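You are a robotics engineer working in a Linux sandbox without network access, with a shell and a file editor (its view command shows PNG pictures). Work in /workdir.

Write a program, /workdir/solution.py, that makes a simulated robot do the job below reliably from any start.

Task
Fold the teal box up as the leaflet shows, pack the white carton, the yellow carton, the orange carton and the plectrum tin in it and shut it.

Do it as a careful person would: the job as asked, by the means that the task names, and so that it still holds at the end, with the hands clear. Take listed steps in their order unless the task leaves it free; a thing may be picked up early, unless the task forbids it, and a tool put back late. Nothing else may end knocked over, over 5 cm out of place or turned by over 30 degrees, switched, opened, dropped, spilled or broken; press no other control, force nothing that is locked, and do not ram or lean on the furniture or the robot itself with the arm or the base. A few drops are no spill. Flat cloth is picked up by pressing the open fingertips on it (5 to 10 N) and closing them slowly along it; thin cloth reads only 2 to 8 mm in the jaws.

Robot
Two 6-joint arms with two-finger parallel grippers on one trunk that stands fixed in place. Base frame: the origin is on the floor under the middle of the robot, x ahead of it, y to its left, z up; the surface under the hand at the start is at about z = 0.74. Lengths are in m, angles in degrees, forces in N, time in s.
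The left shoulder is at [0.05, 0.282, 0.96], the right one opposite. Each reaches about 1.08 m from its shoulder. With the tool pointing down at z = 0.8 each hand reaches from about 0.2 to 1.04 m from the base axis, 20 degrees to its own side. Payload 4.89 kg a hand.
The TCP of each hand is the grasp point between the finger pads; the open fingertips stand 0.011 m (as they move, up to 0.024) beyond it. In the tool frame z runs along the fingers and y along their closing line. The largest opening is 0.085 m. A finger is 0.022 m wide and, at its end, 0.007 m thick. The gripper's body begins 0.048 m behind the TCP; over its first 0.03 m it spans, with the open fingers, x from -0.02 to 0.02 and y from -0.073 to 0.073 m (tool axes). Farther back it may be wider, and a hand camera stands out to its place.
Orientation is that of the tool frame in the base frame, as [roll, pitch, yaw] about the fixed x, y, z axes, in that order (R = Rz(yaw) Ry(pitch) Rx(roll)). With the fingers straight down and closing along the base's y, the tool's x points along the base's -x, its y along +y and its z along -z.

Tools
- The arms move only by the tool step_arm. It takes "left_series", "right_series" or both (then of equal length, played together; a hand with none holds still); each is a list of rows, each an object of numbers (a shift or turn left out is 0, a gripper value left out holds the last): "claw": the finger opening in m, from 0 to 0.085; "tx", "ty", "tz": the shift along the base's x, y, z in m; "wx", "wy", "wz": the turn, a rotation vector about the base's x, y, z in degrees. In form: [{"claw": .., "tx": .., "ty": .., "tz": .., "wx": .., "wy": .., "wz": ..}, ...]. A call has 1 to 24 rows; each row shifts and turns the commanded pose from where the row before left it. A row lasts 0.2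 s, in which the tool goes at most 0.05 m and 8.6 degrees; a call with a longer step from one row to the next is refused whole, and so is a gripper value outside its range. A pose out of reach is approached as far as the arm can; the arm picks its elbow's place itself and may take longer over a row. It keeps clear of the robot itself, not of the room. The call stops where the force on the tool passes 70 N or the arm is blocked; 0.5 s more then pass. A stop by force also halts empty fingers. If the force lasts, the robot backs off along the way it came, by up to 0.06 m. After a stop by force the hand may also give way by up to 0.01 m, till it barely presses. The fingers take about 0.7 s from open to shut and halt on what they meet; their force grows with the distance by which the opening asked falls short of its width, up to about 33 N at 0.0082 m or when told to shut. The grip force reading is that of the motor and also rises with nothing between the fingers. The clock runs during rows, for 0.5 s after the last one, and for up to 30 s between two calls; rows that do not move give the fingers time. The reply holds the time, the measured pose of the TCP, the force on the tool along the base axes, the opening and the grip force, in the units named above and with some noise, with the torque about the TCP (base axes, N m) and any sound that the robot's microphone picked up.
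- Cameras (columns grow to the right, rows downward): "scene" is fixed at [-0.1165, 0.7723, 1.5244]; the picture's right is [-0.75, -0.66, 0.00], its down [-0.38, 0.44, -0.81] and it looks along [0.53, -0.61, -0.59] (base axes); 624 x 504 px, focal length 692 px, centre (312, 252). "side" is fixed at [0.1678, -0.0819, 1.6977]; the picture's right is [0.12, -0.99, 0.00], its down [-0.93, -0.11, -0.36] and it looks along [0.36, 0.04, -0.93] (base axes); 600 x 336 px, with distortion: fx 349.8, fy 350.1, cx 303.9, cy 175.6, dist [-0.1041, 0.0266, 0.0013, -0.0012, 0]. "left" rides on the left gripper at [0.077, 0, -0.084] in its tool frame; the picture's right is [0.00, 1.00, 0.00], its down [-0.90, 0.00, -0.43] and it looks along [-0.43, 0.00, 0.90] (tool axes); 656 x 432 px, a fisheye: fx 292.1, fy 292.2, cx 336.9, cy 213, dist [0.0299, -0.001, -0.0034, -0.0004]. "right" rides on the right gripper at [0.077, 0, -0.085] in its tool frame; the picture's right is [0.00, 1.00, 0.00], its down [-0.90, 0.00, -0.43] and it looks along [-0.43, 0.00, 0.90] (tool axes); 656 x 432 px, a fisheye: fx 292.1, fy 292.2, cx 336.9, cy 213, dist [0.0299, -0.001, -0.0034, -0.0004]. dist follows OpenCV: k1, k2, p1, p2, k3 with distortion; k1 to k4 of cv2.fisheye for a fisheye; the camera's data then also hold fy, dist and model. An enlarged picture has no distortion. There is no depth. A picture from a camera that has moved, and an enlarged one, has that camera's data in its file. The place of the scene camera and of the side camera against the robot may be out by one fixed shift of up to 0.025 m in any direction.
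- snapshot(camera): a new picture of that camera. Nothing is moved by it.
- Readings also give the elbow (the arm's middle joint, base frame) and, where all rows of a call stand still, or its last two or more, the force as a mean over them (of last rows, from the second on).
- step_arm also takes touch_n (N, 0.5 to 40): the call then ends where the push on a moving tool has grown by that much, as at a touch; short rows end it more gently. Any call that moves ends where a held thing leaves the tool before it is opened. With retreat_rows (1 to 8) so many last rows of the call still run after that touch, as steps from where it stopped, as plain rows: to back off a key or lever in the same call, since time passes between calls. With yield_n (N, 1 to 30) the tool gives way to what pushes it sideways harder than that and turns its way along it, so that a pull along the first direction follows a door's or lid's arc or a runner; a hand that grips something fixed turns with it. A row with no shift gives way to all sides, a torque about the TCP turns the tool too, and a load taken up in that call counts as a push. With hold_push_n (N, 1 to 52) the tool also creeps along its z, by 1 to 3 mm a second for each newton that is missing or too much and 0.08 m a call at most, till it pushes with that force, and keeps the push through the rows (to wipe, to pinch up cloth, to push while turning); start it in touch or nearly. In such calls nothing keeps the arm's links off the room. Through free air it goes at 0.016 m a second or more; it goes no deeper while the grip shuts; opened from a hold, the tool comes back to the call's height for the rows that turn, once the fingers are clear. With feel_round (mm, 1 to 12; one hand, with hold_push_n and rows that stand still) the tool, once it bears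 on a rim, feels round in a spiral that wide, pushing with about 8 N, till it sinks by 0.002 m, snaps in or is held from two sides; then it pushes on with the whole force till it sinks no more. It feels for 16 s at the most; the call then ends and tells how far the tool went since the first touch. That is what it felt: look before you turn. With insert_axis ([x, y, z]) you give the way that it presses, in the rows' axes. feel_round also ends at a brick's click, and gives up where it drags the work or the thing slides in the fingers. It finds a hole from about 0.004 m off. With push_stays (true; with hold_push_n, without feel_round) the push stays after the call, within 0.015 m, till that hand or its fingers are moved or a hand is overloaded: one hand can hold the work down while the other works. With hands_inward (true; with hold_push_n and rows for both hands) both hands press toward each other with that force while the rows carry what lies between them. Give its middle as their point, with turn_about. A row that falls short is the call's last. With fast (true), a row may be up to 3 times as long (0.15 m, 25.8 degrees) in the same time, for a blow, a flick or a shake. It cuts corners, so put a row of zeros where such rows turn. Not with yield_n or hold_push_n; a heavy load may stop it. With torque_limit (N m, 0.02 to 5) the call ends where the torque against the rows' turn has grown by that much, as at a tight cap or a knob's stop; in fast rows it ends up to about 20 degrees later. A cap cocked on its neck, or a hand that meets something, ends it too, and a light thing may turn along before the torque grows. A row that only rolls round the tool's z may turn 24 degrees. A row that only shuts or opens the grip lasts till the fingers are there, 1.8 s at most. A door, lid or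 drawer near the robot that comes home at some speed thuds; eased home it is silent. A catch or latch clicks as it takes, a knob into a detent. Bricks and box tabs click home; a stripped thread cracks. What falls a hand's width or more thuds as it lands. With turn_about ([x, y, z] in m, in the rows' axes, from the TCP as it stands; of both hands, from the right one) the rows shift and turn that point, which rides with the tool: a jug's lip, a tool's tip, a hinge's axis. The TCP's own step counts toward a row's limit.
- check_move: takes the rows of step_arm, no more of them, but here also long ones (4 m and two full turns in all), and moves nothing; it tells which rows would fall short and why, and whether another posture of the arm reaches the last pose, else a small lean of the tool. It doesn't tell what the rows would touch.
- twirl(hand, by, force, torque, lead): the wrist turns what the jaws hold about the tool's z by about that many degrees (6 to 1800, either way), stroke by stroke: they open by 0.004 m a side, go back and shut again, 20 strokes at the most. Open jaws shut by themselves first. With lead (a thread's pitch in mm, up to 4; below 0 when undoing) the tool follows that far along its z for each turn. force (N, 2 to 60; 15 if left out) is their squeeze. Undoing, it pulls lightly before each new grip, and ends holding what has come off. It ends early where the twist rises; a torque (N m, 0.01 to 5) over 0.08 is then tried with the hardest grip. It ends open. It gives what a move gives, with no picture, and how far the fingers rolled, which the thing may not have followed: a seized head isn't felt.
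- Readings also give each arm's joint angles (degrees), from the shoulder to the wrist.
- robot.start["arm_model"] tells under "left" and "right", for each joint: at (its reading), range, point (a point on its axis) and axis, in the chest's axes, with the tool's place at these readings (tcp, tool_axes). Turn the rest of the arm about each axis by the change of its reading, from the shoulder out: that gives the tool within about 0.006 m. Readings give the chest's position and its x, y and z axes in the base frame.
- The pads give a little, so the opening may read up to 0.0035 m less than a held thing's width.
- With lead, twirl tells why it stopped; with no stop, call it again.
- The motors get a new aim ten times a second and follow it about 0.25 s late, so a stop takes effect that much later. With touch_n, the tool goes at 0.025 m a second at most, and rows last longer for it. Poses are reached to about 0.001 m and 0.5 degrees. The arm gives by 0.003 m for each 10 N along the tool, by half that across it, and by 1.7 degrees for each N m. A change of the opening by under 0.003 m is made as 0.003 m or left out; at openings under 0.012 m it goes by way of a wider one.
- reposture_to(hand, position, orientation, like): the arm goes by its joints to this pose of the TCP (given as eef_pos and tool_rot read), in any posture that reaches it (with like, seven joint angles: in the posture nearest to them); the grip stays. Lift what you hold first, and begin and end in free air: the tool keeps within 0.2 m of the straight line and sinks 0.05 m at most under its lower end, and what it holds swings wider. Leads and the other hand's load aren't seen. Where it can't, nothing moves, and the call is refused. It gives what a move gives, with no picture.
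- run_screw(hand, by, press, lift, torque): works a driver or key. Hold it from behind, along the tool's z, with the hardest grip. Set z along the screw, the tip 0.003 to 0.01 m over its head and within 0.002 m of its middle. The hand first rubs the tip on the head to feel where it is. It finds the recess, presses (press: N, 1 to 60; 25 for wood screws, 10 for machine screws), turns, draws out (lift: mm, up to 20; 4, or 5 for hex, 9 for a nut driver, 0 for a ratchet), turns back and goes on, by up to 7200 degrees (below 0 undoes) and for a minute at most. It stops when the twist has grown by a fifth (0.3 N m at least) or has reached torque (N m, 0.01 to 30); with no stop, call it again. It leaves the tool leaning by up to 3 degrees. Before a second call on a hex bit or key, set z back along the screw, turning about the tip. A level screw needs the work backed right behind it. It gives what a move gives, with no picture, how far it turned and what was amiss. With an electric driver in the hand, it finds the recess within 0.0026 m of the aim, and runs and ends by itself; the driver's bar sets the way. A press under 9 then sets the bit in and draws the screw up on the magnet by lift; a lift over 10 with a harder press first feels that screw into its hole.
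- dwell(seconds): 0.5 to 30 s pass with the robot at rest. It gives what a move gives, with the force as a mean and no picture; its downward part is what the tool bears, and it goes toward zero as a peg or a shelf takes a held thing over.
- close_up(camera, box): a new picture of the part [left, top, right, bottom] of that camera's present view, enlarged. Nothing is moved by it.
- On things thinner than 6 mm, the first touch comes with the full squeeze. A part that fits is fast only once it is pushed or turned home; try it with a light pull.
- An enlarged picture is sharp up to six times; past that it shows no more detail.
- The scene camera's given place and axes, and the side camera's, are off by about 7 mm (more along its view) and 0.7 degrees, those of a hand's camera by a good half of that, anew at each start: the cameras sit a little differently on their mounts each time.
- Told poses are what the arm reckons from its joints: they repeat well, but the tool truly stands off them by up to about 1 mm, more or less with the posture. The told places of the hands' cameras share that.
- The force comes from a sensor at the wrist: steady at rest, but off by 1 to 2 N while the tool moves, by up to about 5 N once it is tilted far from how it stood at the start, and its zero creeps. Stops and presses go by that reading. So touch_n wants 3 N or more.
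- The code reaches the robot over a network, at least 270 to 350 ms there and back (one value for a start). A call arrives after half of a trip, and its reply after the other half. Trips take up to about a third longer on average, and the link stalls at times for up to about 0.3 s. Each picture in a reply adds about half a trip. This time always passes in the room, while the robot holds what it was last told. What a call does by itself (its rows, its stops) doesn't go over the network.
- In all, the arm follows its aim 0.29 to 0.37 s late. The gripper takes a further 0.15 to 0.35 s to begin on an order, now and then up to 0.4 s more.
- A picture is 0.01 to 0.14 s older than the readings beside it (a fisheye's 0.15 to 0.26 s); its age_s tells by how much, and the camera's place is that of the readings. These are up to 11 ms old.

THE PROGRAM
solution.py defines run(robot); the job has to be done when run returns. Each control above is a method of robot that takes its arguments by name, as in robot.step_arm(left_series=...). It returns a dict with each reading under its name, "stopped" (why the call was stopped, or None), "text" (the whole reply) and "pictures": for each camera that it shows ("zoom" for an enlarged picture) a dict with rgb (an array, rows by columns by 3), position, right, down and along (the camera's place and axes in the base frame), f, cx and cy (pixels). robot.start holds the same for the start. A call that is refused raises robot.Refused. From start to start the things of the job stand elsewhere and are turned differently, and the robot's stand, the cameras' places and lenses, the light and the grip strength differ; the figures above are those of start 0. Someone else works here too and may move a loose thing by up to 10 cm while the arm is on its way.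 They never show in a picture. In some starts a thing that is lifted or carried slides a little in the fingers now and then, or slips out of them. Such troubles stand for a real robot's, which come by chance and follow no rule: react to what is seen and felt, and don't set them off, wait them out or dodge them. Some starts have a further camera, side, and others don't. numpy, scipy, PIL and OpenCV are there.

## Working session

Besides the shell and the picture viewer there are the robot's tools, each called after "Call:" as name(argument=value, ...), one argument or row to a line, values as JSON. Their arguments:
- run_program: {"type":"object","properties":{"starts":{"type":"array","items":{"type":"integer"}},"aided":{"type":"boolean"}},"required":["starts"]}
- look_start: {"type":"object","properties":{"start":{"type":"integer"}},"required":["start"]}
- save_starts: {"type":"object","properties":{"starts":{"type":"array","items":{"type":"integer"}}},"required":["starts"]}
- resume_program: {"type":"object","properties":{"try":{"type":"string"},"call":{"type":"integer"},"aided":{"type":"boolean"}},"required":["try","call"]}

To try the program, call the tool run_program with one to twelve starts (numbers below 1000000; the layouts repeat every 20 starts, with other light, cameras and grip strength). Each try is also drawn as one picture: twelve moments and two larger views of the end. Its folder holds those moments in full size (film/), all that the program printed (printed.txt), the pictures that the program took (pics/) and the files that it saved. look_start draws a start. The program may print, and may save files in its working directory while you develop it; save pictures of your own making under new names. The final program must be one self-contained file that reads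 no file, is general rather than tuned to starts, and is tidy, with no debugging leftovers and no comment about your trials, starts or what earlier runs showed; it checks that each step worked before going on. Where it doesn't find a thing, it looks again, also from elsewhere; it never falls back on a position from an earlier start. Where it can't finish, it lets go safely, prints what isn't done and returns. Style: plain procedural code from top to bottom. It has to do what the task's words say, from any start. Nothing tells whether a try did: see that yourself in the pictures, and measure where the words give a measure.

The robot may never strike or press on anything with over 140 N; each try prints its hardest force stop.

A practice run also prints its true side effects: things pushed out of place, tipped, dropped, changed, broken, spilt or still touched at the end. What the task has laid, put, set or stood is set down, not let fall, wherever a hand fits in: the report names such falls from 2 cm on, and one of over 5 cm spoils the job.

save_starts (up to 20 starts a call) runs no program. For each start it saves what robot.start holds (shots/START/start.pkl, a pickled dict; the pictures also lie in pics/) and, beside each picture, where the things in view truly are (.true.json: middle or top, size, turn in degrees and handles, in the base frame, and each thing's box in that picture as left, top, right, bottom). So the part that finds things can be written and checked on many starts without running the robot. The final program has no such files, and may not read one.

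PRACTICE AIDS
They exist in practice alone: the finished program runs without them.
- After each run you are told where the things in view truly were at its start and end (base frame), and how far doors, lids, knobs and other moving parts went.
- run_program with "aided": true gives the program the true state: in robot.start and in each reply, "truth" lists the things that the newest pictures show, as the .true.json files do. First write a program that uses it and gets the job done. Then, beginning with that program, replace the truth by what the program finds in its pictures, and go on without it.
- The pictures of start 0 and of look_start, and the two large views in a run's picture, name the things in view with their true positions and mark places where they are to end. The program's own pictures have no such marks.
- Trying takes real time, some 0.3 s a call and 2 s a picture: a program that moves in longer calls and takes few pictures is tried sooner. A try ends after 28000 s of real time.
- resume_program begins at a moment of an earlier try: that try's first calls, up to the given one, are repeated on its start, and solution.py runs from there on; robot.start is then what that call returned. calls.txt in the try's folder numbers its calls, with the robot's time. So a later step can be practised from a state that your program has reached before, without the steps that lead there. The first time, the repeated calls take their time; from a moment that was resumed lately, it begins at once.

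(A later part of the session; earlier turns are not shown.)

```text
truly, parts that move: teal box left front ear turns from 90 (shut) to 0 (open) degrees: -0 at the start, -76.8 to 151.8 on the way, 89.6 at the end; teal box left side turns from 90 (shut) to 0 (open) degrees: 0 at the start, 0 to 160.3 on the way, 89.6 at the end; teal box left back ear turns from 90 (shut) to 0 (open) degrees: 0 at the start, -76.8 to 148.9 on the way, 89.4 at the end; teal box right lid wing turns from 90 (shut) to 0 (open) degrees: 0 at the start, 0 to 163.8 on the way, 89.4 at the end; teal box front wall turns from 90 (shut) to 0 (open) degrees: -0 at the start, -0.1 to 90.6 on the way, 89.5 at the end; teal box right back ear turns from 90 (shut) to 0 (open) degrees: 0 at the start, -77.5 to 149.5 on the way, 89.4 at the end; teal box wall top turns from 90 (shut) to 0 (open) degrees: -0 at the start, -0 to 85.6 on the way, 78.8 at the end; teal box inner wall turns from 90 (shut) to 0 (open) degrees: 0 at the start, -0.1 to 108.2 on the way, 100.1 at the end
The box is folded, packed and shut.

start 89: the program ran to its end; ended at 818 s after 348 calls; force stops 0; side effects: none; picture: runs/079_start89/film.png
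truly, at the start (base frame, m): teal box middle [0.431, -0.026, 0.741], turned -85.0 degrees; white carton middle [0.368, 0.28, 0.75], turned 137.0 degrees; teal box inside top [0.432, -0.026, 0.743], turned -85.0 degrees; yellow carton middle [0.538, 0.244, 0.75], turned 40.0 degrees; orange carton middle [0.467, -0.221, 0.75], turned -105.0 degrees; plectrum tin middle [0.362, -0.277, 0.748], turned 58.0 degrees; teal box right back ear middle [0.52, -0.133, 0.741], turned to 0.0 degrees (shut 90.0, open 0.0); teal box right lid wing middle [0.599, -0.117, 0.741], turned to 0.0 degrees (shut 90.0, open 0.0); teal box right side middle [0.44, -0.14, 0.741], turned to 0.0 degrees (shut 90.0, open 0.0); teal box lid middle [0.588, -0.014, 0.741], turned to -0.0 degrees (shut 90.0, open 0.0); teal box back wall middle [0.512, -0.02, 0.741], turned to -0.0 degrees (shut 90.0, open 0.0); teal box left lid wing middle [0.583, 0.09, 0.741], turned to 0.0 degrees (shut 90.0, open 0.0); teal box lid flap middle [0.66, -0.008, 0.741], turned to 0.0 degrees (shut 90.0, open 0.0); teal box right front ear middle [0.356, -0.147, 0.741], turned to -0.0 degrees (shut 90.0, open 0.0); teal box left back ear middle [0.502, 0.094, 0.741], turned to 0.0 degrees (shut 90.0, open 0.0); box folding leaflet middle [0.862, 0.014, 0.873], turned -103.0 degrees
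truly, at the end (base frame, m): teal box middle [0.492, -0.001, 0.741], turned -91.0 degrees; white carton middle [0.494, 0.024, 0.753], turned 179.0 degrees; teal box inside top [0.494, -0.001, 0.743], turned -91.0 degrees; yellow carton middle [0.496, 0.056, 0.753], turned -1.0 degrees; orange carton middle [0.491, -0.008, 0.753], turned 179.0 degrees; plectrum tin middle [0.493, -0.053, 0.751], turned 147.0 degrees; teal box right side middle [0.491, -0.093, 0.764], turned to 89.5 degrees (shut 90.0, open 0.0); teal box left side middle [0.493, 0.09, 0.764], turned to 90.4 degrees (shut 90.0, open 0.0); teal box right lid wing middle [0.496, -0.089, 0.769], turned to 88.5 degrees (shut 90.0, open 0.0); teal box left lid wing middle [0.498, 0.086, 0.769], turned to 91.4 degrees (shut 90.0, open 0.0); teal box left front ear middle [0.437, 0.062, 0.764], turned to 89.6 degrees (shut 90.0, open 0.0); teal box right front ear middle [0.436, -0.063, 0.764], turned to 89.6 degrees (shut 90.0, open 0.0); teal box right back ear middle [0.548, -0.068, 0.764], turned to 89.4 degrees (shut 90.0, open 0.0); teal box left back ear middle [0.549, 0.064, 0.764], turned to 89.4 degrees (shut 90.0, open 0.0); teal box wall top middle [0.436, 0.0, 0.787], turned to 75.3 degrees (shut 90.0, open 0.0); teal box lid middle [0.499, -0.001, 0.785], turned to 94.2 degrees (shut 90.0, open 0.0)
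truly, parts that move: teal box right back ear turns from 90 (shut) to 0 (open) degrees: 0 at the start, -77.2 to 149.4 on the way, 89.4 at the end; teal box right lid wing turns from 90 (shut) to 0 (open) degrees: 0 at the start, 0 to 164.2 on the way, 88.5 at the end; teal box right side turns from 90 (shut) to 0 (open) degrees: 0 at the start, 0 to 160.4 on the way, 89.5 at the end; teal box lid turns from 90 (shut) to 0 (open) degrees: -0 at the start, -0 to 94.2 on the way, 94.2 at the end; teal box back wall turns from 90 (shut) to 0 (open) degrees: -0 at the start, -0.3 to 87.3 on the way, 87.3 at the end; teal box left lid wing turns from 90 (shut) to 0 (open) degrees: 0 at the start, 0 to 168.4 on the way, 91.4 at the end; teal box lid flap turns from 90 (shut) to 0 (open) degrees: 0 at the start, 0 to 100.3 on the way, 85.5 at the end; teal box right front ear turns from 90 (shut) to 0 (open) degrees: -0 at the start, -77.3 to 153.3 on the way, 89.6 at the end
Trying again to pack the white carton: the fingers met more resistance than they should
The box is folded, packed and shut.
```

```bash
cd /workdir && cmp solution.py dev/v3/final_v3.py && echo same && ls runs | tail -15 && ls runs/079_start80 runs/079_start80/film && cat dev/mont.py
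```

```text
same
074_start58
075_start58
076_start58
077_start58
078_start58
079_start80
079_start81
079_start82
079_start83
079_start84
079_start85
079_start86
079_start87
079_start88
079_start89
runs/079_start80:
calls.txt
film
film.png
pics
printed.txt
solution.py

runs/079_start80/film:
00_0s.png
01_44s.png
02_71s.png
03_106s.png
04_150s.png
05_212s.png
06_266s.png
07_374s.png
08_521s.png
09_681s.png
10_757s.png
11_880s.png
import sys,glob,os
from PIL import Image, ImageDraw
fs=[]
cols=int(sys.argv[1]); w=int(sys.argv[2])
for a in sys.argv[3:]: fs+=sorted(glob.glob(a))
ims=[Image.open(f).convert('RGB') for f in fs]
ims=[im.resize((w,int(im.size[1]*w/im.size[0])),Image.LANCZOS) for im in ims]
rows=[ims[i:i+cols] for i in range(0,len(ims),cols)]
m=Image.new('RGB',(cols*w,sum(max(i.size[1] for i in r) for r in rows)))
d=ImageDraw.Draw(m); y=0; k=0
for r in rows:
    for j,im in enumerate(r):
        m.paste(im,(j*w,y)); d.text((j*w+3,y+3),os.path.basename(fs[k])[:-4],fill=(255,255,0)); k+=1
    y+=max(i.size[1] for i in r)
m.save('/tmp/m.png')
```

```bash
cd /workdir && python3 dev/mont.py 4 480 'runs/079_start8?/film/11_*.png'
```

```text
(no output)
```

View /tmp/m.png

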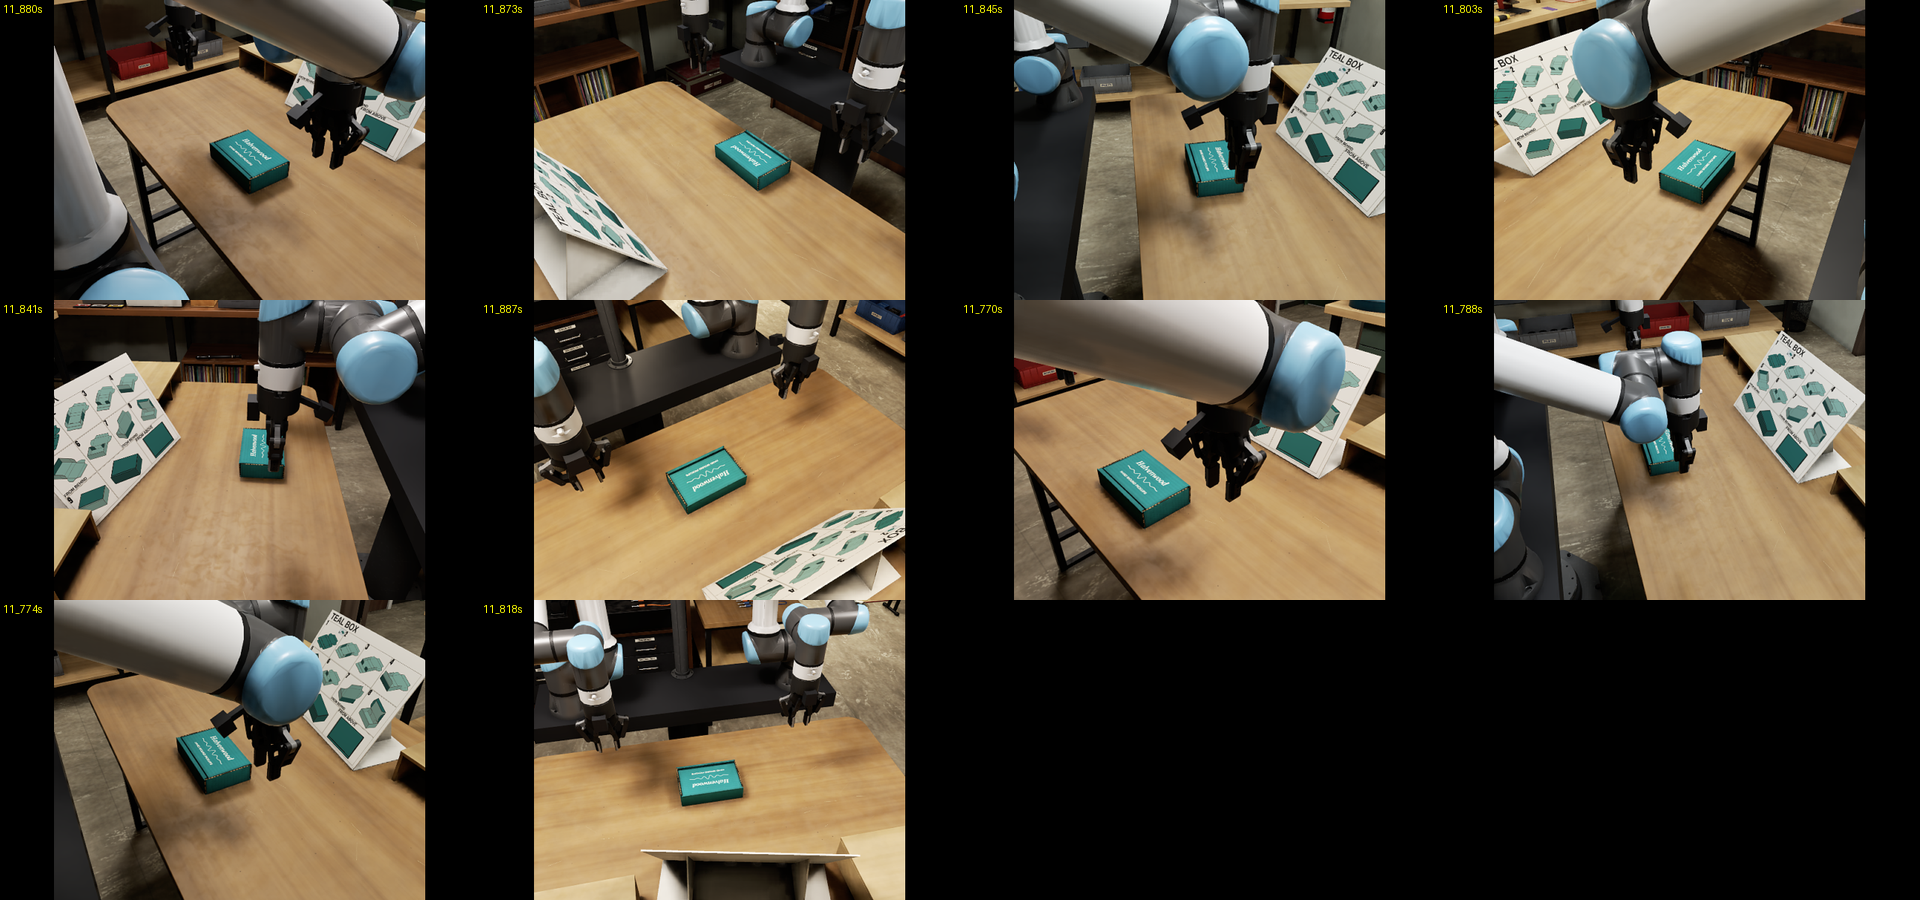

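View /workdir/runs/079_start89/film.png

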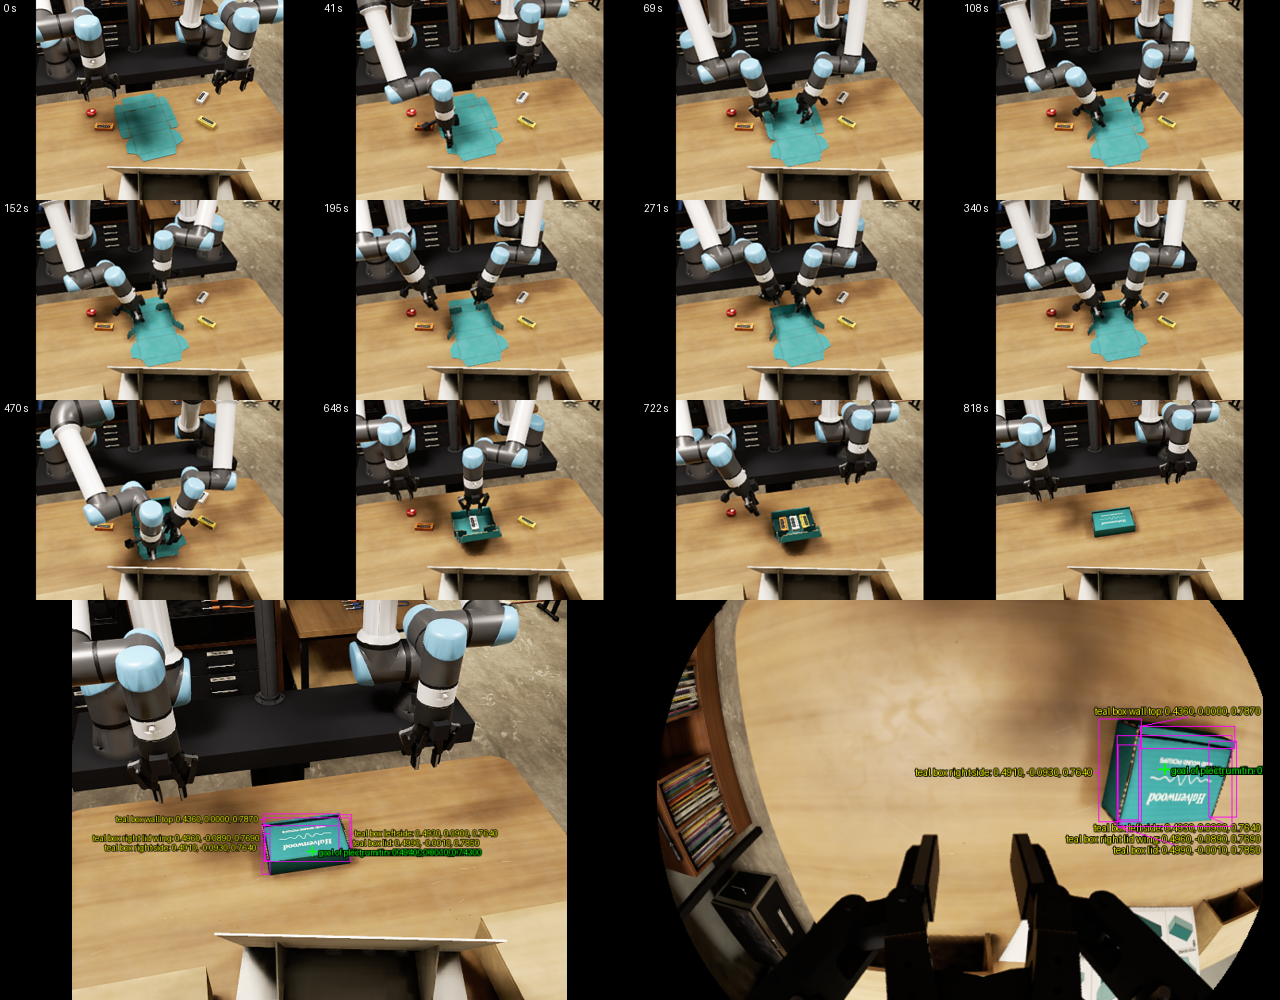

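Call:
run_program(
  starts=[70,71,72,73,74,75,76,77,78,79],
)

```text
start 70: the program ran to its end; ended at 894 s after 377 calls; force stops 0; side effects: none; picture: runs/080_start70/film.png
truly, at the start (base frame, m): teal box middle [0.553, 0.073, 0.741], turned 67.0 degrees; white carton middle [0.467, 0.32, 0.75], turned 165.0 degrees; teal box inside top [0.551, 0.073, 0.743], turned 67.0 degrees; yellow carton middle [0.575, 0.36, 0.75], turned 86.0 degrees; orange carton middle [0.621, -0.203, 0.75], turned -120.0 degrees; plectrum tin middle [0.514, -0.147, 0.748], turned 48.0 degrees; teal box left front ear middle [0.586, -0.065, 0.741], turned to -0.0 degrees (shut 90.0, open 0.0); teal box left side middle [0.508, -0.032, 0.741], turned to 0.0 degrees (shut 90.0, open 0.0); teal box inner wall middle [0.675, 0.021, 0.741], turned to -0.0 degrees (shut 90.0, open 0.0); teal box wall top middle [0.652, 0.031, 0.741], turned to -0.0 degrees (shut 90.0, open 0.0); teal box front wall middle [0.628, 0.041, 0.741], turned to -0.0 degrees (shut 90.0, open 0.0); teal box right back ear middle [0.522, 0.209, 0.741], turned to 0.0 degrees (shut 90.0, open 0.0); teal box right lid wing middle [0.445, 0.231, 0.741], turned to 0.0 degrees (shut 90.0, open 0.0); teal box left back ear middle [0.434, -0.001, 0.741], turned to 0.0 degrees (shut 90.0, open 0.0); teal box right side middle [0.597, 0.178, 0.741], turned to 0.0 degrees (shut 90.0, open 0.0); teal box lid middle [0.407, 0.134, 0.741], turned to -0.0 degrees (shut 90.0, open 0.0)
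truly, at the end (base frame, m): teal box middle [0.496, 0.0, 0.741], turned -92.0 degrees; white carton middle [0.497, 0.025, 0.753], turned 178.0 degrees; teal box inside top [0.498, 0.0, 0.743], turned -92.0 degrees; yellow carton middle [0.498, 0.057, 0.753], turned -2.0 degrees; orange carton middle [0.499, -0.007, 0.753], turned 178.0 degrees; plectrum tin middle [0.497, -0.051, 0.751], turned 139.0 degrees; teal box right lid wing middle [0.498, -0.088, 0.769], turned to 88.9 degrees (shut 90.0, open 0.0); teal box right side middle [0.494, -0.092, 0.764], turned to 89.8 degrees (shut 90.0, open 0.0); teal box left lid wing middle [0.504, 0.087, 0.769], turned to 90.4 degrees (shut 90.0, open 0.0); teal box left side middle [0.499, 0.091, 0.764], turned to 90.7 degrees (shut 90.0, open 0.0); teal box left front ear middle [0.443, 0.064, 0.764], turned to 89.6 degrees (shut 90.0, open 0.0); teal box right front ear middle [0.439, -0.061, 0.764], turned to 89.6 degrees (shut 90.0, open 0.0); teal box right back ear middle [0.55, -0.068, 0.764], turned to 89.4 degrees (shut 90.0, open 0.0); teal box left back ear middle [0.555, 0.064, 0.764], turned to 89.4 degrees (shut 90.0, open 0.0); teal box lid middle [0.504, 0.0, 0.786], turned to 93.4 degrees (shut 90.0, open 0.0); teal box wall top middle [0.44, 0.002, 0.787], turned to 78.4 degrees (shut 90.0, open 0.0)
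truly, parts that move: teal box left front ear turns from 90 (shut) to 0 (open) degrees: -0 at the start, -77 to 152.4 on the way, 89.6 at the end; teal box left side turns from 90 (shut) to 0 (open) degrees: 0 at the start, 0 to 160.3 on the way, 90.7 at the end; teal box inner wall turns from 90 (shut) to 0 (open) degrees: -0 at the start, -0.3 to 109.4 on the way, 100.5 at the end; teal box wall top turns from 90 (shut) to 0 (open) degrees: -0 at the start, -0 to 80.6 on the way, 78.4 at the end; teal box front wall turns from 90 (shut) to 0 (open) degrees: -0 at the start, -0.1 to 90.7 on the way, 89.5 at the end; teal box right back ear turns from 90 (shut) to 0 (open) degrees: 0 at the start, -76.3 to 148.2 on the way, 89.4 at the end; teal box right lid wing turns from 90 (shut) to 0 (open) degrees: 0 at the start, 0 to 164.7 on the way, 88.9 at the end; teal box left back ear turns from 90 (shut) to 0 (open) degrees: 0 at the start, -77 to 149.2 on the way, 89.4 at the end
The box is folded, packed and shut.

start 71: the program ran to its end; ended at 818 s after 351 calls; force stops 0; side effects: none; picture: runs/080_start71/film.png
truly, at the start (base frame, m): teal box middle [0.59, 0.023, 0.741], turned -54.0 degrees; white carton middle [0.564, 0.238, 0.75], turned 145.0 degrees; teal box inside top [0.591, 0.024, 0.743], turned -54.0 degrees; yellow carton middle [0.679, 0.261, 0.75], turned 135.0 degrees; orange carton middle [0.673, -0.271, 0.75], turned 64.0 degrees; plectrum tin middle [0.589, -0.25, 0.748], turned 166.0 degrees; teal box left back ear middle [0.589, 0.162, 0.741], turned to 0.0 degrees (shut 90.0, open 0.0); teal box left lid wing middle [0.66, 0.201, 0.741], turned to 0.0 degrees (shut 90.0, open 0.0); teal box left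 side middle [0.523, 0.115, 0.741], turned to 0.0 degrees (shut 90.0, open 0.0); teal box right front ear middle [0.589, -0.119, 0.741], turned to -0.0 degrees (shut 90.0, open 0.0); teal box back wall middle [0.656, 0.071, 0.741], turned to -0.0 degrees (shut 90.0, open 0.0); teal box right side middle [0.657, -0.07, 0.741], turned to 0.0 degrees (shut 90.0, open 0.0); teal box lid middle [0.718, 0.116, 0.741], turned to -0.0 degrees (shut 90.0, open 0.0); teal box left front ear middle [0.455, 0.065, 0.741], turned to -0.0 degrees (shut 90.0, open 0.0); teal box inner wall middle [0.482, -0.056, 0.741], turned to 0.0 degrees (shut 90.0, open 0.0); teal box wall top middle [0.503, -0.041, 0.741], turned to -0.0 degrees (shut 90.0, open 0.0)
truly, at the end (base frame, m): teal box middle [0.496, 0.002, 0.741], turned -91.0 degrees; white carton middle [0.497, 0.027, 0.753], turned 179.0 degrees; teal box inside top [0.498, 0.002, 0.743], turned -91.0 degrees; yellow carton middle [0.498, 0.059, 0.753], turned 179.0 degrees; orange carton middle [0.496, -0.005, 0.753], turned -1.0 degrees; plectrum tin middle [0.496, -0.052, 0.751], turned -105.0 degrees; teal box right lid wing middle [0.499, -0.086, 0.769], turned to 89.1 degrees (shut 90.0, open 0.0); teal box right side middle [0.494, -0.09, 0.764], turned to 89.2 degrees (shut 90.0, open 0.0); teal box left lid wing middle [0.502, 0.089, 0.769], turned to 89.6 degrees (shut 90.0, open 0.0); teal box left side middle [0.498, 0.093, 0.764], turned to 90.4 degrees (shut 90.0, open 0.0); teal box right front ear middle [0.439, -0.06, 0.764], turned to 89.6 degrees (shut 90.0, open 0.0); teal box left front ear middle [0.441, 0.066, 0.764], turned to 89.6 degrees (shut 90.0, open 0.0); teal box right back ear middle [0.551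, -0.066, 0.764], turned to 89.4 degrees (shut 90.0, open 0.0); teal box left back ear middle [0.553, 0.067, 0.764], turned to 89.4 degrees (shut 90.0, open 0.0); teal box lid middle [0.503, 0.002, 0.786], turned to 93.1 degrees (shut 90.0, open 0.0); teal box wall top middle [0.44, 0.003, 0.787], turned to 80.1 degrees (shut 90.0, open 0.0)
truly, parts that move: teal box left back ear turns from 90 (shut) to 0 (open) degrees: 0 at the start, -76.4 to 148 on the way, 89.4 at the end; teal box left lid wing turns from 90 (shut) to 0 (open) degrees: 0 at the start, 0 to 164.5 on the way, 89.6 at the end; teal box left side turns from 90 (shut) to 0 (open) degrees: 0 at the start, 0 to 160.1 on the way, 90.4 at the end; teal box right front ear turns from 90 (shut) to 0 (open) degrees: -0 at the start, -76.1 to 152.4 on the way, 89.6 at the end; teal box back wall turns from 90 (shut) to 0 (open) degrees: -0 at the start, -0.1 to 87.7 on the way, 87.7 at the end; teal box right side turns from 90 (shut) to 0 (open) degrees: 0 at the start, 0 to 160 on the way, 89.2 at the end; teal box lid turns from 90 (shut) to 0 (open) degrees: -0 at the start, -0.1 to 93.1 on the way, 93.1 at the end; teal box left front ear turns from 90 (shut) to 0 (open) degrees: -0 at the start, -76.4 to 152.4 on the way, 89.6 at the end
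The box is folded, packed and shut.

start 72: the program ran to its end; ended at 854 s after 354 calls; force stops 0; side effects: none; picture: runs/080_start72/film.png
truly, at the start (base frame, m): teal box middle [0.5, 0.074, 0.741], turned 114.0 degrees; white carton middle [0.365, 0.379, 0.75], turned 8.0 degrees; teal box inside top [0.498, 0.073, 0.743], turned 114.0 degrees; yellow carton middle [0.54, 0.397, 0.75], turned -167.0 degrees; orange carton middle [0.517, -0.224, 0.75], turned -19.0 degrees; plectrum tin middle [0.39, -0.175, 0.748], turned -100.0 degrees; teal box left front ear middle [0.624, 0.005, 0.741], turned to -0.0 degrees (shut 90.0, open 0.0); teal box left side middle [0.547, -0.03, 0.741], turned to 0.0 degrees (shut 90.0, open 0.0); teal box right front ear middle [0.529, 0.212, 0.741], turned to -0.0 degrees (shut 90.0, open 0.0); teal box left back ear middle [0.473, -0.064, 0.741], turned to 0.0 degrees (shut 90.0, open 0.0); teal box right side middle [0.452, 0.177, 0.741], turned to 0.0 degrees (shut 90.0, open 0.0); box folding leaflet middle [0.852, 0.072, 0.873], turned -88.0 degrees; teal box inner wall middle [0.621, 0.129, 0.741], turned to -0.0 degrees (shut 90.0, open 0.0); teal box wall top middle [0.598, 0.118, 0.741], turned to -0.0 degrees (shut 90.0, open 0.0); teal box front wall middle [0.574, 0.107, 0.741], turned to -0.0 degrees (shut 90.0, open 0.0); teal box left lid wing middle [0.396, -0.087, 0.741], turned to 0.0 degrees (shut 90.0, open 0.0)
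truly, at the end (base frame, m): teal box middle [0.5, 0.05, 0.741], turned -91.0 degrees; white carton middle [0.496, 0.076, 0.753], turned -1.0 degrees; teal box inside top [0.502, 0.05, 0.743], turned -91.0 degrees; yellow carton middle [0.5, 0.108, 0.753], turned 179.0 degrees; orange carton middle [0.5, 0.044, 0.753], turned -1.0 degrees; plectrum tin middle [0.501, -0.002, 0.751], turned -12.0 degrees; teal box right lid wing middle [0.504, -0.037, 0.769], turned to 89.9 degrees (shut 90.0, open 0.0); teal box right side middle [0.499, -0.041, 0.764], turned to 90.2 degrees (shut 90.0, open 0.0); teal box left lid wing middle [0.505, 0.137, 0.769], turned to 88.3 degrees (shut 90.0, open 0.0); teal box left side middle [0.501, 0.141, 0.764], turned to 90.2 degrees (shut 90.0, open 0.0); teal box right front ear middle [0.443, -0.012, 0.764], turned to 89.6 degrees (shut 90.0, open 0.0); teal box left front ear middle [0.445, 0.113, 0.764], turned to 89.6 degrees (shut 90.0, open 0.0); teal box right back ear middle [0.555, -0.017, 0.764], turned to 89.4 degrees (shut 90.0, open 0.0); teal box left back ear middle [0.556, 0.115, 0.764], turned to 89.4 degrees (shut 90.0, open 0.0); teal box lid middle [0.507, 0.05, 0.786], turned to 93.6 degrees (shut 90.0, open 0.0); teal box wall top middle [0.444, 0.05, 0.787], turned to 81.7 degrees (shut 90.0, open 0.0)
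truly, parts that move: teal box left front ear turns from 90 (shut) to 0 (open) degrees: -0 at the start, -77.1 to 152.4 on the way, 89.6 at the end; teal box left side turns from 90 (shut) to 0 (open) degrees: 0 at the start, 0 to 160.4 on the way, 90.2 at the end; teal box right front ear turns from 90 (shut) to 0 (open) degrees: -0 at the start, -77.2 to 152.8 on the way, 89.6 at the end; teal box left back ear turns from 90 (shut) to 0 (open) degrees: 0 at the start, -77 to 149.4 on the way, 89.4 at the end; teal box right side turns from 90 (shut) to 0 (open) degrees: 0 at the start, 0 to 160.4 on the way, 90.2 at the end; teal box inner wall turns from 90 (shut) to 0 (open) degrees: -0 at the start, -0.3 to 104.9 on the way, 97.3 at the end; teal box wall top turns from 90 (shut) to 0 (open) degrees: -0 at the start, -0 to 97.2 on the way, 81.7 at the end; teal box front wall turns from 90 (shut) to 0 (open) degrees: -0 at the start, -0.1 to 90.7 on the way, 89.4 at the end
The box is folded, packed and shut.

start 73: the program ran to its end; ended at 869 s after 357 calls; force stops 0; side effects: none; picture: runs/080_start73/film.png
truly, at the start (base frame, m): teal box middle [0.48, -0.134, 0.741], turned -54.0 degrees; white carton middle [0.431, 0.167, 0.75], turned 88.0 degrees; teal box inside top [0.481, -0.133, 0.743], turned -54.0 degrees; yellow carton middle [0.59, 0.222, 0.75], turned 154.0 degrees; orange carton middle [0.565, -0.364, 0.75], turned 139.0 degrees; plectrum tin middle [0.458, -0.38, 0.748], turned 100.0 degrees; teal box left lid wing middle [0.548, 0.044, 0.741], turned to 0.0 degrees (shut 90.0, open 0.0); teal box left back ear middle [0.477, 0.005, 0.741], turned to 0.0 degrees (shut 90.0, open 0.0); teal box lid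 flap middle [0.665, 0.002, 0.741], turned to 0.0 degrees (shut 90.0, open 0.0); teal box lid middle [0.607, -0.04, 0.741], turned to -0.0 degrees (shut 90.0, open 0.0); teal box back wall middle [0.545, -0.086, 0.741], turned to -0.0 degrees (shut 90.0, open 0.0); teal box left side middle [0.412, -0.043, 0.741], turned to 0.0 degrees (shut 90.0, open 0.0); teal box right front ear middle [0.48, -0.276, 0.741], turned to -0.0 degrees (shut 90.0, open 0.0); teal box right lid wing middle [0.671, -0.122, 0.741], turned to 0.0 degrees (shut 90.0, open 0.0); teal box right side middle [0.548, -0.226, 0.741], turned to 0.0 degrees (shut 90.0, open 0.0); teal box left front ear middle [0.344, -0.093, 0.741], turned to -0.0 degrees (shut 90.0, open 0.0)
truly, at the end (base frame, m): teal box middle [0.5, 0.0, 0.741], turned -91.0 degrees; white carton middle [0.501, 0.027, 0.753], turned 178.0 degrees; teal box inside top [0.502, 0.0, 0.743], turned -91.0 degrees; yellow carton middle [0.503, 0.059, 0.753], turned 178.0 degrees; orange carton middle [0.5, -0.005, 0.753], turned 178.0 degrees; plectrum tin middle [0.501, -0.052, 0.751], turned -171.0 degrees; teal box left side middle [0.501, 0.091, 0.764], turned to 90.8 degrees (shut 90.0, open 0.0); teal box right side middle [0.499, -0.092, 0.764], turned to 89.4 degrees (shut 90.0, open 0.0); teal box right lid wing middle [0.504, -0.087, 0.769], turned to 88.6 degrees (shut 90.0, open 0.0); teal box left lid wing middle [0.506, 0.087, 0.769], turned to 91.5 degrees (shut 90.0, open 0.0); teal box left front ear middle [0.445, 0.063, 0.764], turned to 89.6 degrees (shut 90.0, open 0.0); teal box right front ear middle [0.443, -0.062, 0.764], turned to 89.6 degrees (shut 90.0, open 0.0); teal box right back ear middle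 [0.555, -0.067, 0.764], turned to 89.4 degrees (shut 90.0, open 0.0); teal box left back ear middle [0.557, 0.065, 0.764], turned to 89.4 degrees (shut 90.0, open 0.0); teal box wall top middle [0.444, 0.001, 0.787], turned to 77.9 degrees (shut 90.0, open 0.0); teal box lid middle [0.507, 0.0, 0.785], turned to 94.0 degrees (shut 90.0, open 0.0)
truly, parts that move: teal box left lid wing turns from 90 (shut) to 0 (open) degrees: 0 at the start, 0 to 167.4 on the way, 91.5 at the end; teal box left back ear turns from 90 (shut) to 0 (open) degrees: 0 at the start, -77.2 to 148.5 on the way, 89.4 at the end; teal box lid flap turns from 90 (shut) to 0 (open) degrees: 0 at the start, 0 to 104.4 on the way, 85.7 at the end; teal box lid turns from 90 (shut) to 0 (open) degrees: -0 at the start, -0.2 to 94 on the way, 94 at the end; teal box back wall turns from 90 (shut) to 0 (open) degrees: -0 at the start, -0.1 to 87.4 on the way, 87.4 at the end; teal box left side turns from 90 (shut) to 0 (open) degrees: 0 at the start, 0 to 160.4 on the way, 90.8 at the end; teal box right front ear turns from 90 (shut) to 0 (open) degrees: -0 at the start, -76.5 to 152.9 on the way, 89.6 at the end; teal box right lid wing turns from 90 (shut) to 0 (open) degrees: 0 at the start, 0 to 163.2 on the way, 88.6 at the end
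The box is folded, packed and shut.

start 74: the program ran to its end; ended at 847 s after 351 calls; force stops 0; side effects: none; picture: runs/080_start74/film.png
truly, at the start (base frame, m): teal box middle [0.545, 0.079, 0.741], turned -90.0 degrees; white carton middle [0.551, 0.324, 0.75], turned 2.0 degrees; teal box inside top [0.546, 0.079, 0.743], turned -90.0 degrees; yellow carton middle [0.644, 0.361, 0.75], turned -96.0 degrees; orange carton middle [0.617, -0.242, 0.75], turned 21.0 degrees; plectrum tin middle [0.573, -0.141, 0.748], turned -16.0 degrees; teal box right back ear middle [0.625, -0.035, 0.741], turned to 0.0 degrees (shut 90.0, open 0.0); teal box left back ear middle [0.626, 0.193, 0.741], turned to 0.0 degrees (shut 90.0, open 0.0); teal box right lid wing middle [0.705, -0.025, 0.741], turned to 0.0 degrees (shut 90.0, open 0.0); teal box left lid wing middle [0.706, 0.182, 0.741], turned to 0.0 degrees (shut 90.0, open 0.0); teal box right side middle [0.544, -0.035, 0.741], turned to 0.0 degrees (shut 90.0, open 0.0); teal box left side middle [0.545, 0.194, 0.741], turned to 0.0 degrees (shut 90.0, open 0.0); teal box left front ear middle [0.461, 0.194, 0.741], turned to -0.0 degrees (shut 90.0, open 0.0); teal box right front ear middle [0.46, -0.034, 0.741], turned to -0.0 degrees (shut 90.0, open 0.0); teal box back wall middle [0.626, 0.079, 0.741], turned to -0.0 degrees (shut 90.0, open 0.0); teal box lid middle [0.703, 0.079, 0.741], turned to -0.0 degrees (shut 90.0, open 0.0)
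truly, at the end (base frame, m): teal box middle [0.498, 0.0, 0.741], turned -92.0 degrees; white carton middle [0.495, 0.027, 0.753], turned -2.0 degrees; teal box inside top [0.499, 0.0, 0.743], turned -92.0 degrees; yellow carton middle [0.495, 0.059, 0.753], turned 178.0 degrees; orange carton middle [0.496, -0.005, 0.753], turned -2.0 degrees; plectrum tin middle [0.499, -0.053, 0.751], turned 73.0 degrees; teal box right side middle [0.495, -0.092, 0.764], turned to 89.5 degrees (shut 90.0, open 0.0); teal box right lid wing middle [0.5, -0.087, 0.769], turned to 91.0 degrees (shut 90.0, open 0.0); teal box left side middle [0.5, 0.091, 0.764], turned to 90.5 degrees (shut 90.0, open 0.0); teal box left lid wing middle [0.505, 0.086, 0.769], turned to 92.1 degrees (shut 90.0, open 0.0); teal box left front ear middle [0.443, 0.064, 0.764], turned to 89.6 degrees (shut 90.0, open 0.0); teal box right front ear middle [0.44, -0.062, 0.764], turned to 89.6 degrees (shut 90.0, open 0.0); teal box right back ear middle [0.552, -0.068, 0.764], turned to 89.4 degrees (shut 90.0, open 0.0); teal box left back ear middle [0.555, 0.064, 0.764], turned to 89.4 degrees (shut 90.0, open 0.0); teal box lid middle [0.505, -0.001, 0.785], turned to 94.0 degrees (shut 90.0, open 0.0); teal box wall top middle [0.442, 0.001, 0.787], turned to 85.5 degrees (shut 90.0, open 0.0)
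truly, parts that move: teal box right back ear turns from 90 (shut) to 0 (open) degrees: 0 at the start, -76.4 to 149.5 on the way, 89.4 at the end; teal box left back ear turns from 90 (shut) to 0 (open) degrees: 0 at the start, -77.7 to 148.8 on the way, 89.4 at the end; teal box right lid wing turns from 90 (shut) to 0 (open) degrees: 0 at the start, 0 to 166.7 on the way, 91 at the end; teal box left lid wing turns from 90 (shut) to 0 (open) degrees: 0 at the start, 0 to 168.2 on the way, 92.1 at the end; teal box right side turns from 90 (shut) to 0 (open) degrees: 0 at the start, 0 to 160.1 on the way, 89.5 at the end; teal box left side turns from 90 (shut) to 0 (open) degrees: 0 at the start, 0 to 160.5 on the way, 90.5 at the end; teal box left front ear turns from 90 (shut) to 0 (open) degrees: -0 at the start, -77.7 to 152 on the way, 89.6 at the end; teal box right front ear turns from 90 (shut) to 0 (open) degrees: -0 at the start, -76.4 to 152.7 on the way, 89.6 at the end
The box is folded, packed and shut.

start 75: the program ran to its end; ended at 811 s after 360 calls; force stops 0; side effects: none; picture: runs/080_start75/film.png
truly, at the start (base frame, m): teal box middle [0.546, 0.134, 0.741], turned -119.0 degrees; white carton middle [0.505, 0.448, 0.75], turned 158.0 degrees; teal box inside top [0.548, 0.134, 0.743], turned -119.0 degrees; yellow carton middle [0.652, 0.427, 0.75], turned 49.0 degrees; orange carton middle [0.637, -0.137, 0.75], turned -148.0 degrees; plectrum tin middle [0.503, -0.099, 0.748], turned -8.0 degrees; teal box right back ear middle [0.563, -0.004, 0.741], turned to 0.0 degrees (shut 90.0, open 0.0); teal box right lid wing middle [0.638, -0.033, 0.741], turned to 0.0 degrees (shut 90.0, open 0.0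); teal box right side middle [0.492, 0.034, 0.741], turned to 0.0 degrees (shut 90.0, open 0.0); teal box lid middle [0.685, 0.058, 0.741], turned to -0.0 degrees (shut 90.0, open 0.0); teal box back wall middle [0.618, 0.095, 0.741], turned to -0.0 degrees (shut 90.0, open 0.0); teal box right front ear middle [0.418, 0.075, 0.741], turned to -0.0 degrees (shut 90.0, open 0.0); teal box left front ear middle [0.527, 0.275, 0.741], turned to -0.0 degrees (shut 90.0, open 0.0); teal box lid flap middle [0.748, 0.024, 0.741], turned to 0.0 degrees (shut 90.0, open 0.0); teal box left side middle [0.601, 0.235, 0.741], turned to 0.0 degrees (shut 90.0, open 0.0); teal box front wall middle [0.475, 0.174, 0.741], turned to -0.0 degrees (shut 90.0, open 0.0)
truly, at the end (base frame, m): teal box middle [0.495, 0.002, 0.741], turned -91.0 degrees; white carton middle [0.498, 0.03, 0.753], turned 178.0 degrees; teal box inside top [0.497, 0.002, 0.743], turned -91.0 degrees; yellow carton middle [0.497, 0.062, 0.753], turned -2.0 degrees; orange carton middle [0.497, -0.002, 0.753], turned 178.0 degrees; plectrum tin middle [0.496, -0.049, 0.751], turned 79.0 degrees; teal box right lid wing middle [0.498, -0.085, 0.77], turned to 90.9 degrees (shut 90.0, open 0.0); teal box right side middle [0.493, -0.089, 0.764], turned to 89.7 degrees (shut 90.0, open 0.0); teal box left side middle [0.498, 0.094, 0.764], turned to 90.5 degrees (shut 90.0, open 0.0); teal box left lid wing middle [0.502, 0.089, 0.77], turned to 91.9 degrees (shut 90.0, open 0.0); teal box right front ear middle [0.438, -0.06, 0.764], turned to 89.6 degrees (shut 90.0, open 0.0); teal box left front ear middle [0.441, 0.066, 0.764], turned to 89.6 degrees (shut 90.0, open 0.0); teal box right back ear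 middle [0.55, -0.065, 0.764], turned to 89.4 degrees (shut 90.0, open 0.0); teal box left back ear middle [0.553, 0.067, 0.764], turned to 89.4 degrees (shut 90.0, open 0.0); teal box lid middle [0.503, 0.002, 0.786], turned to 93.3 degrees (shut 90.0, open 0.0); teal box wall top middle [0.439, 0.004, 0.787], turned to 80.3 degrees (shut 90.0, open 0.0)
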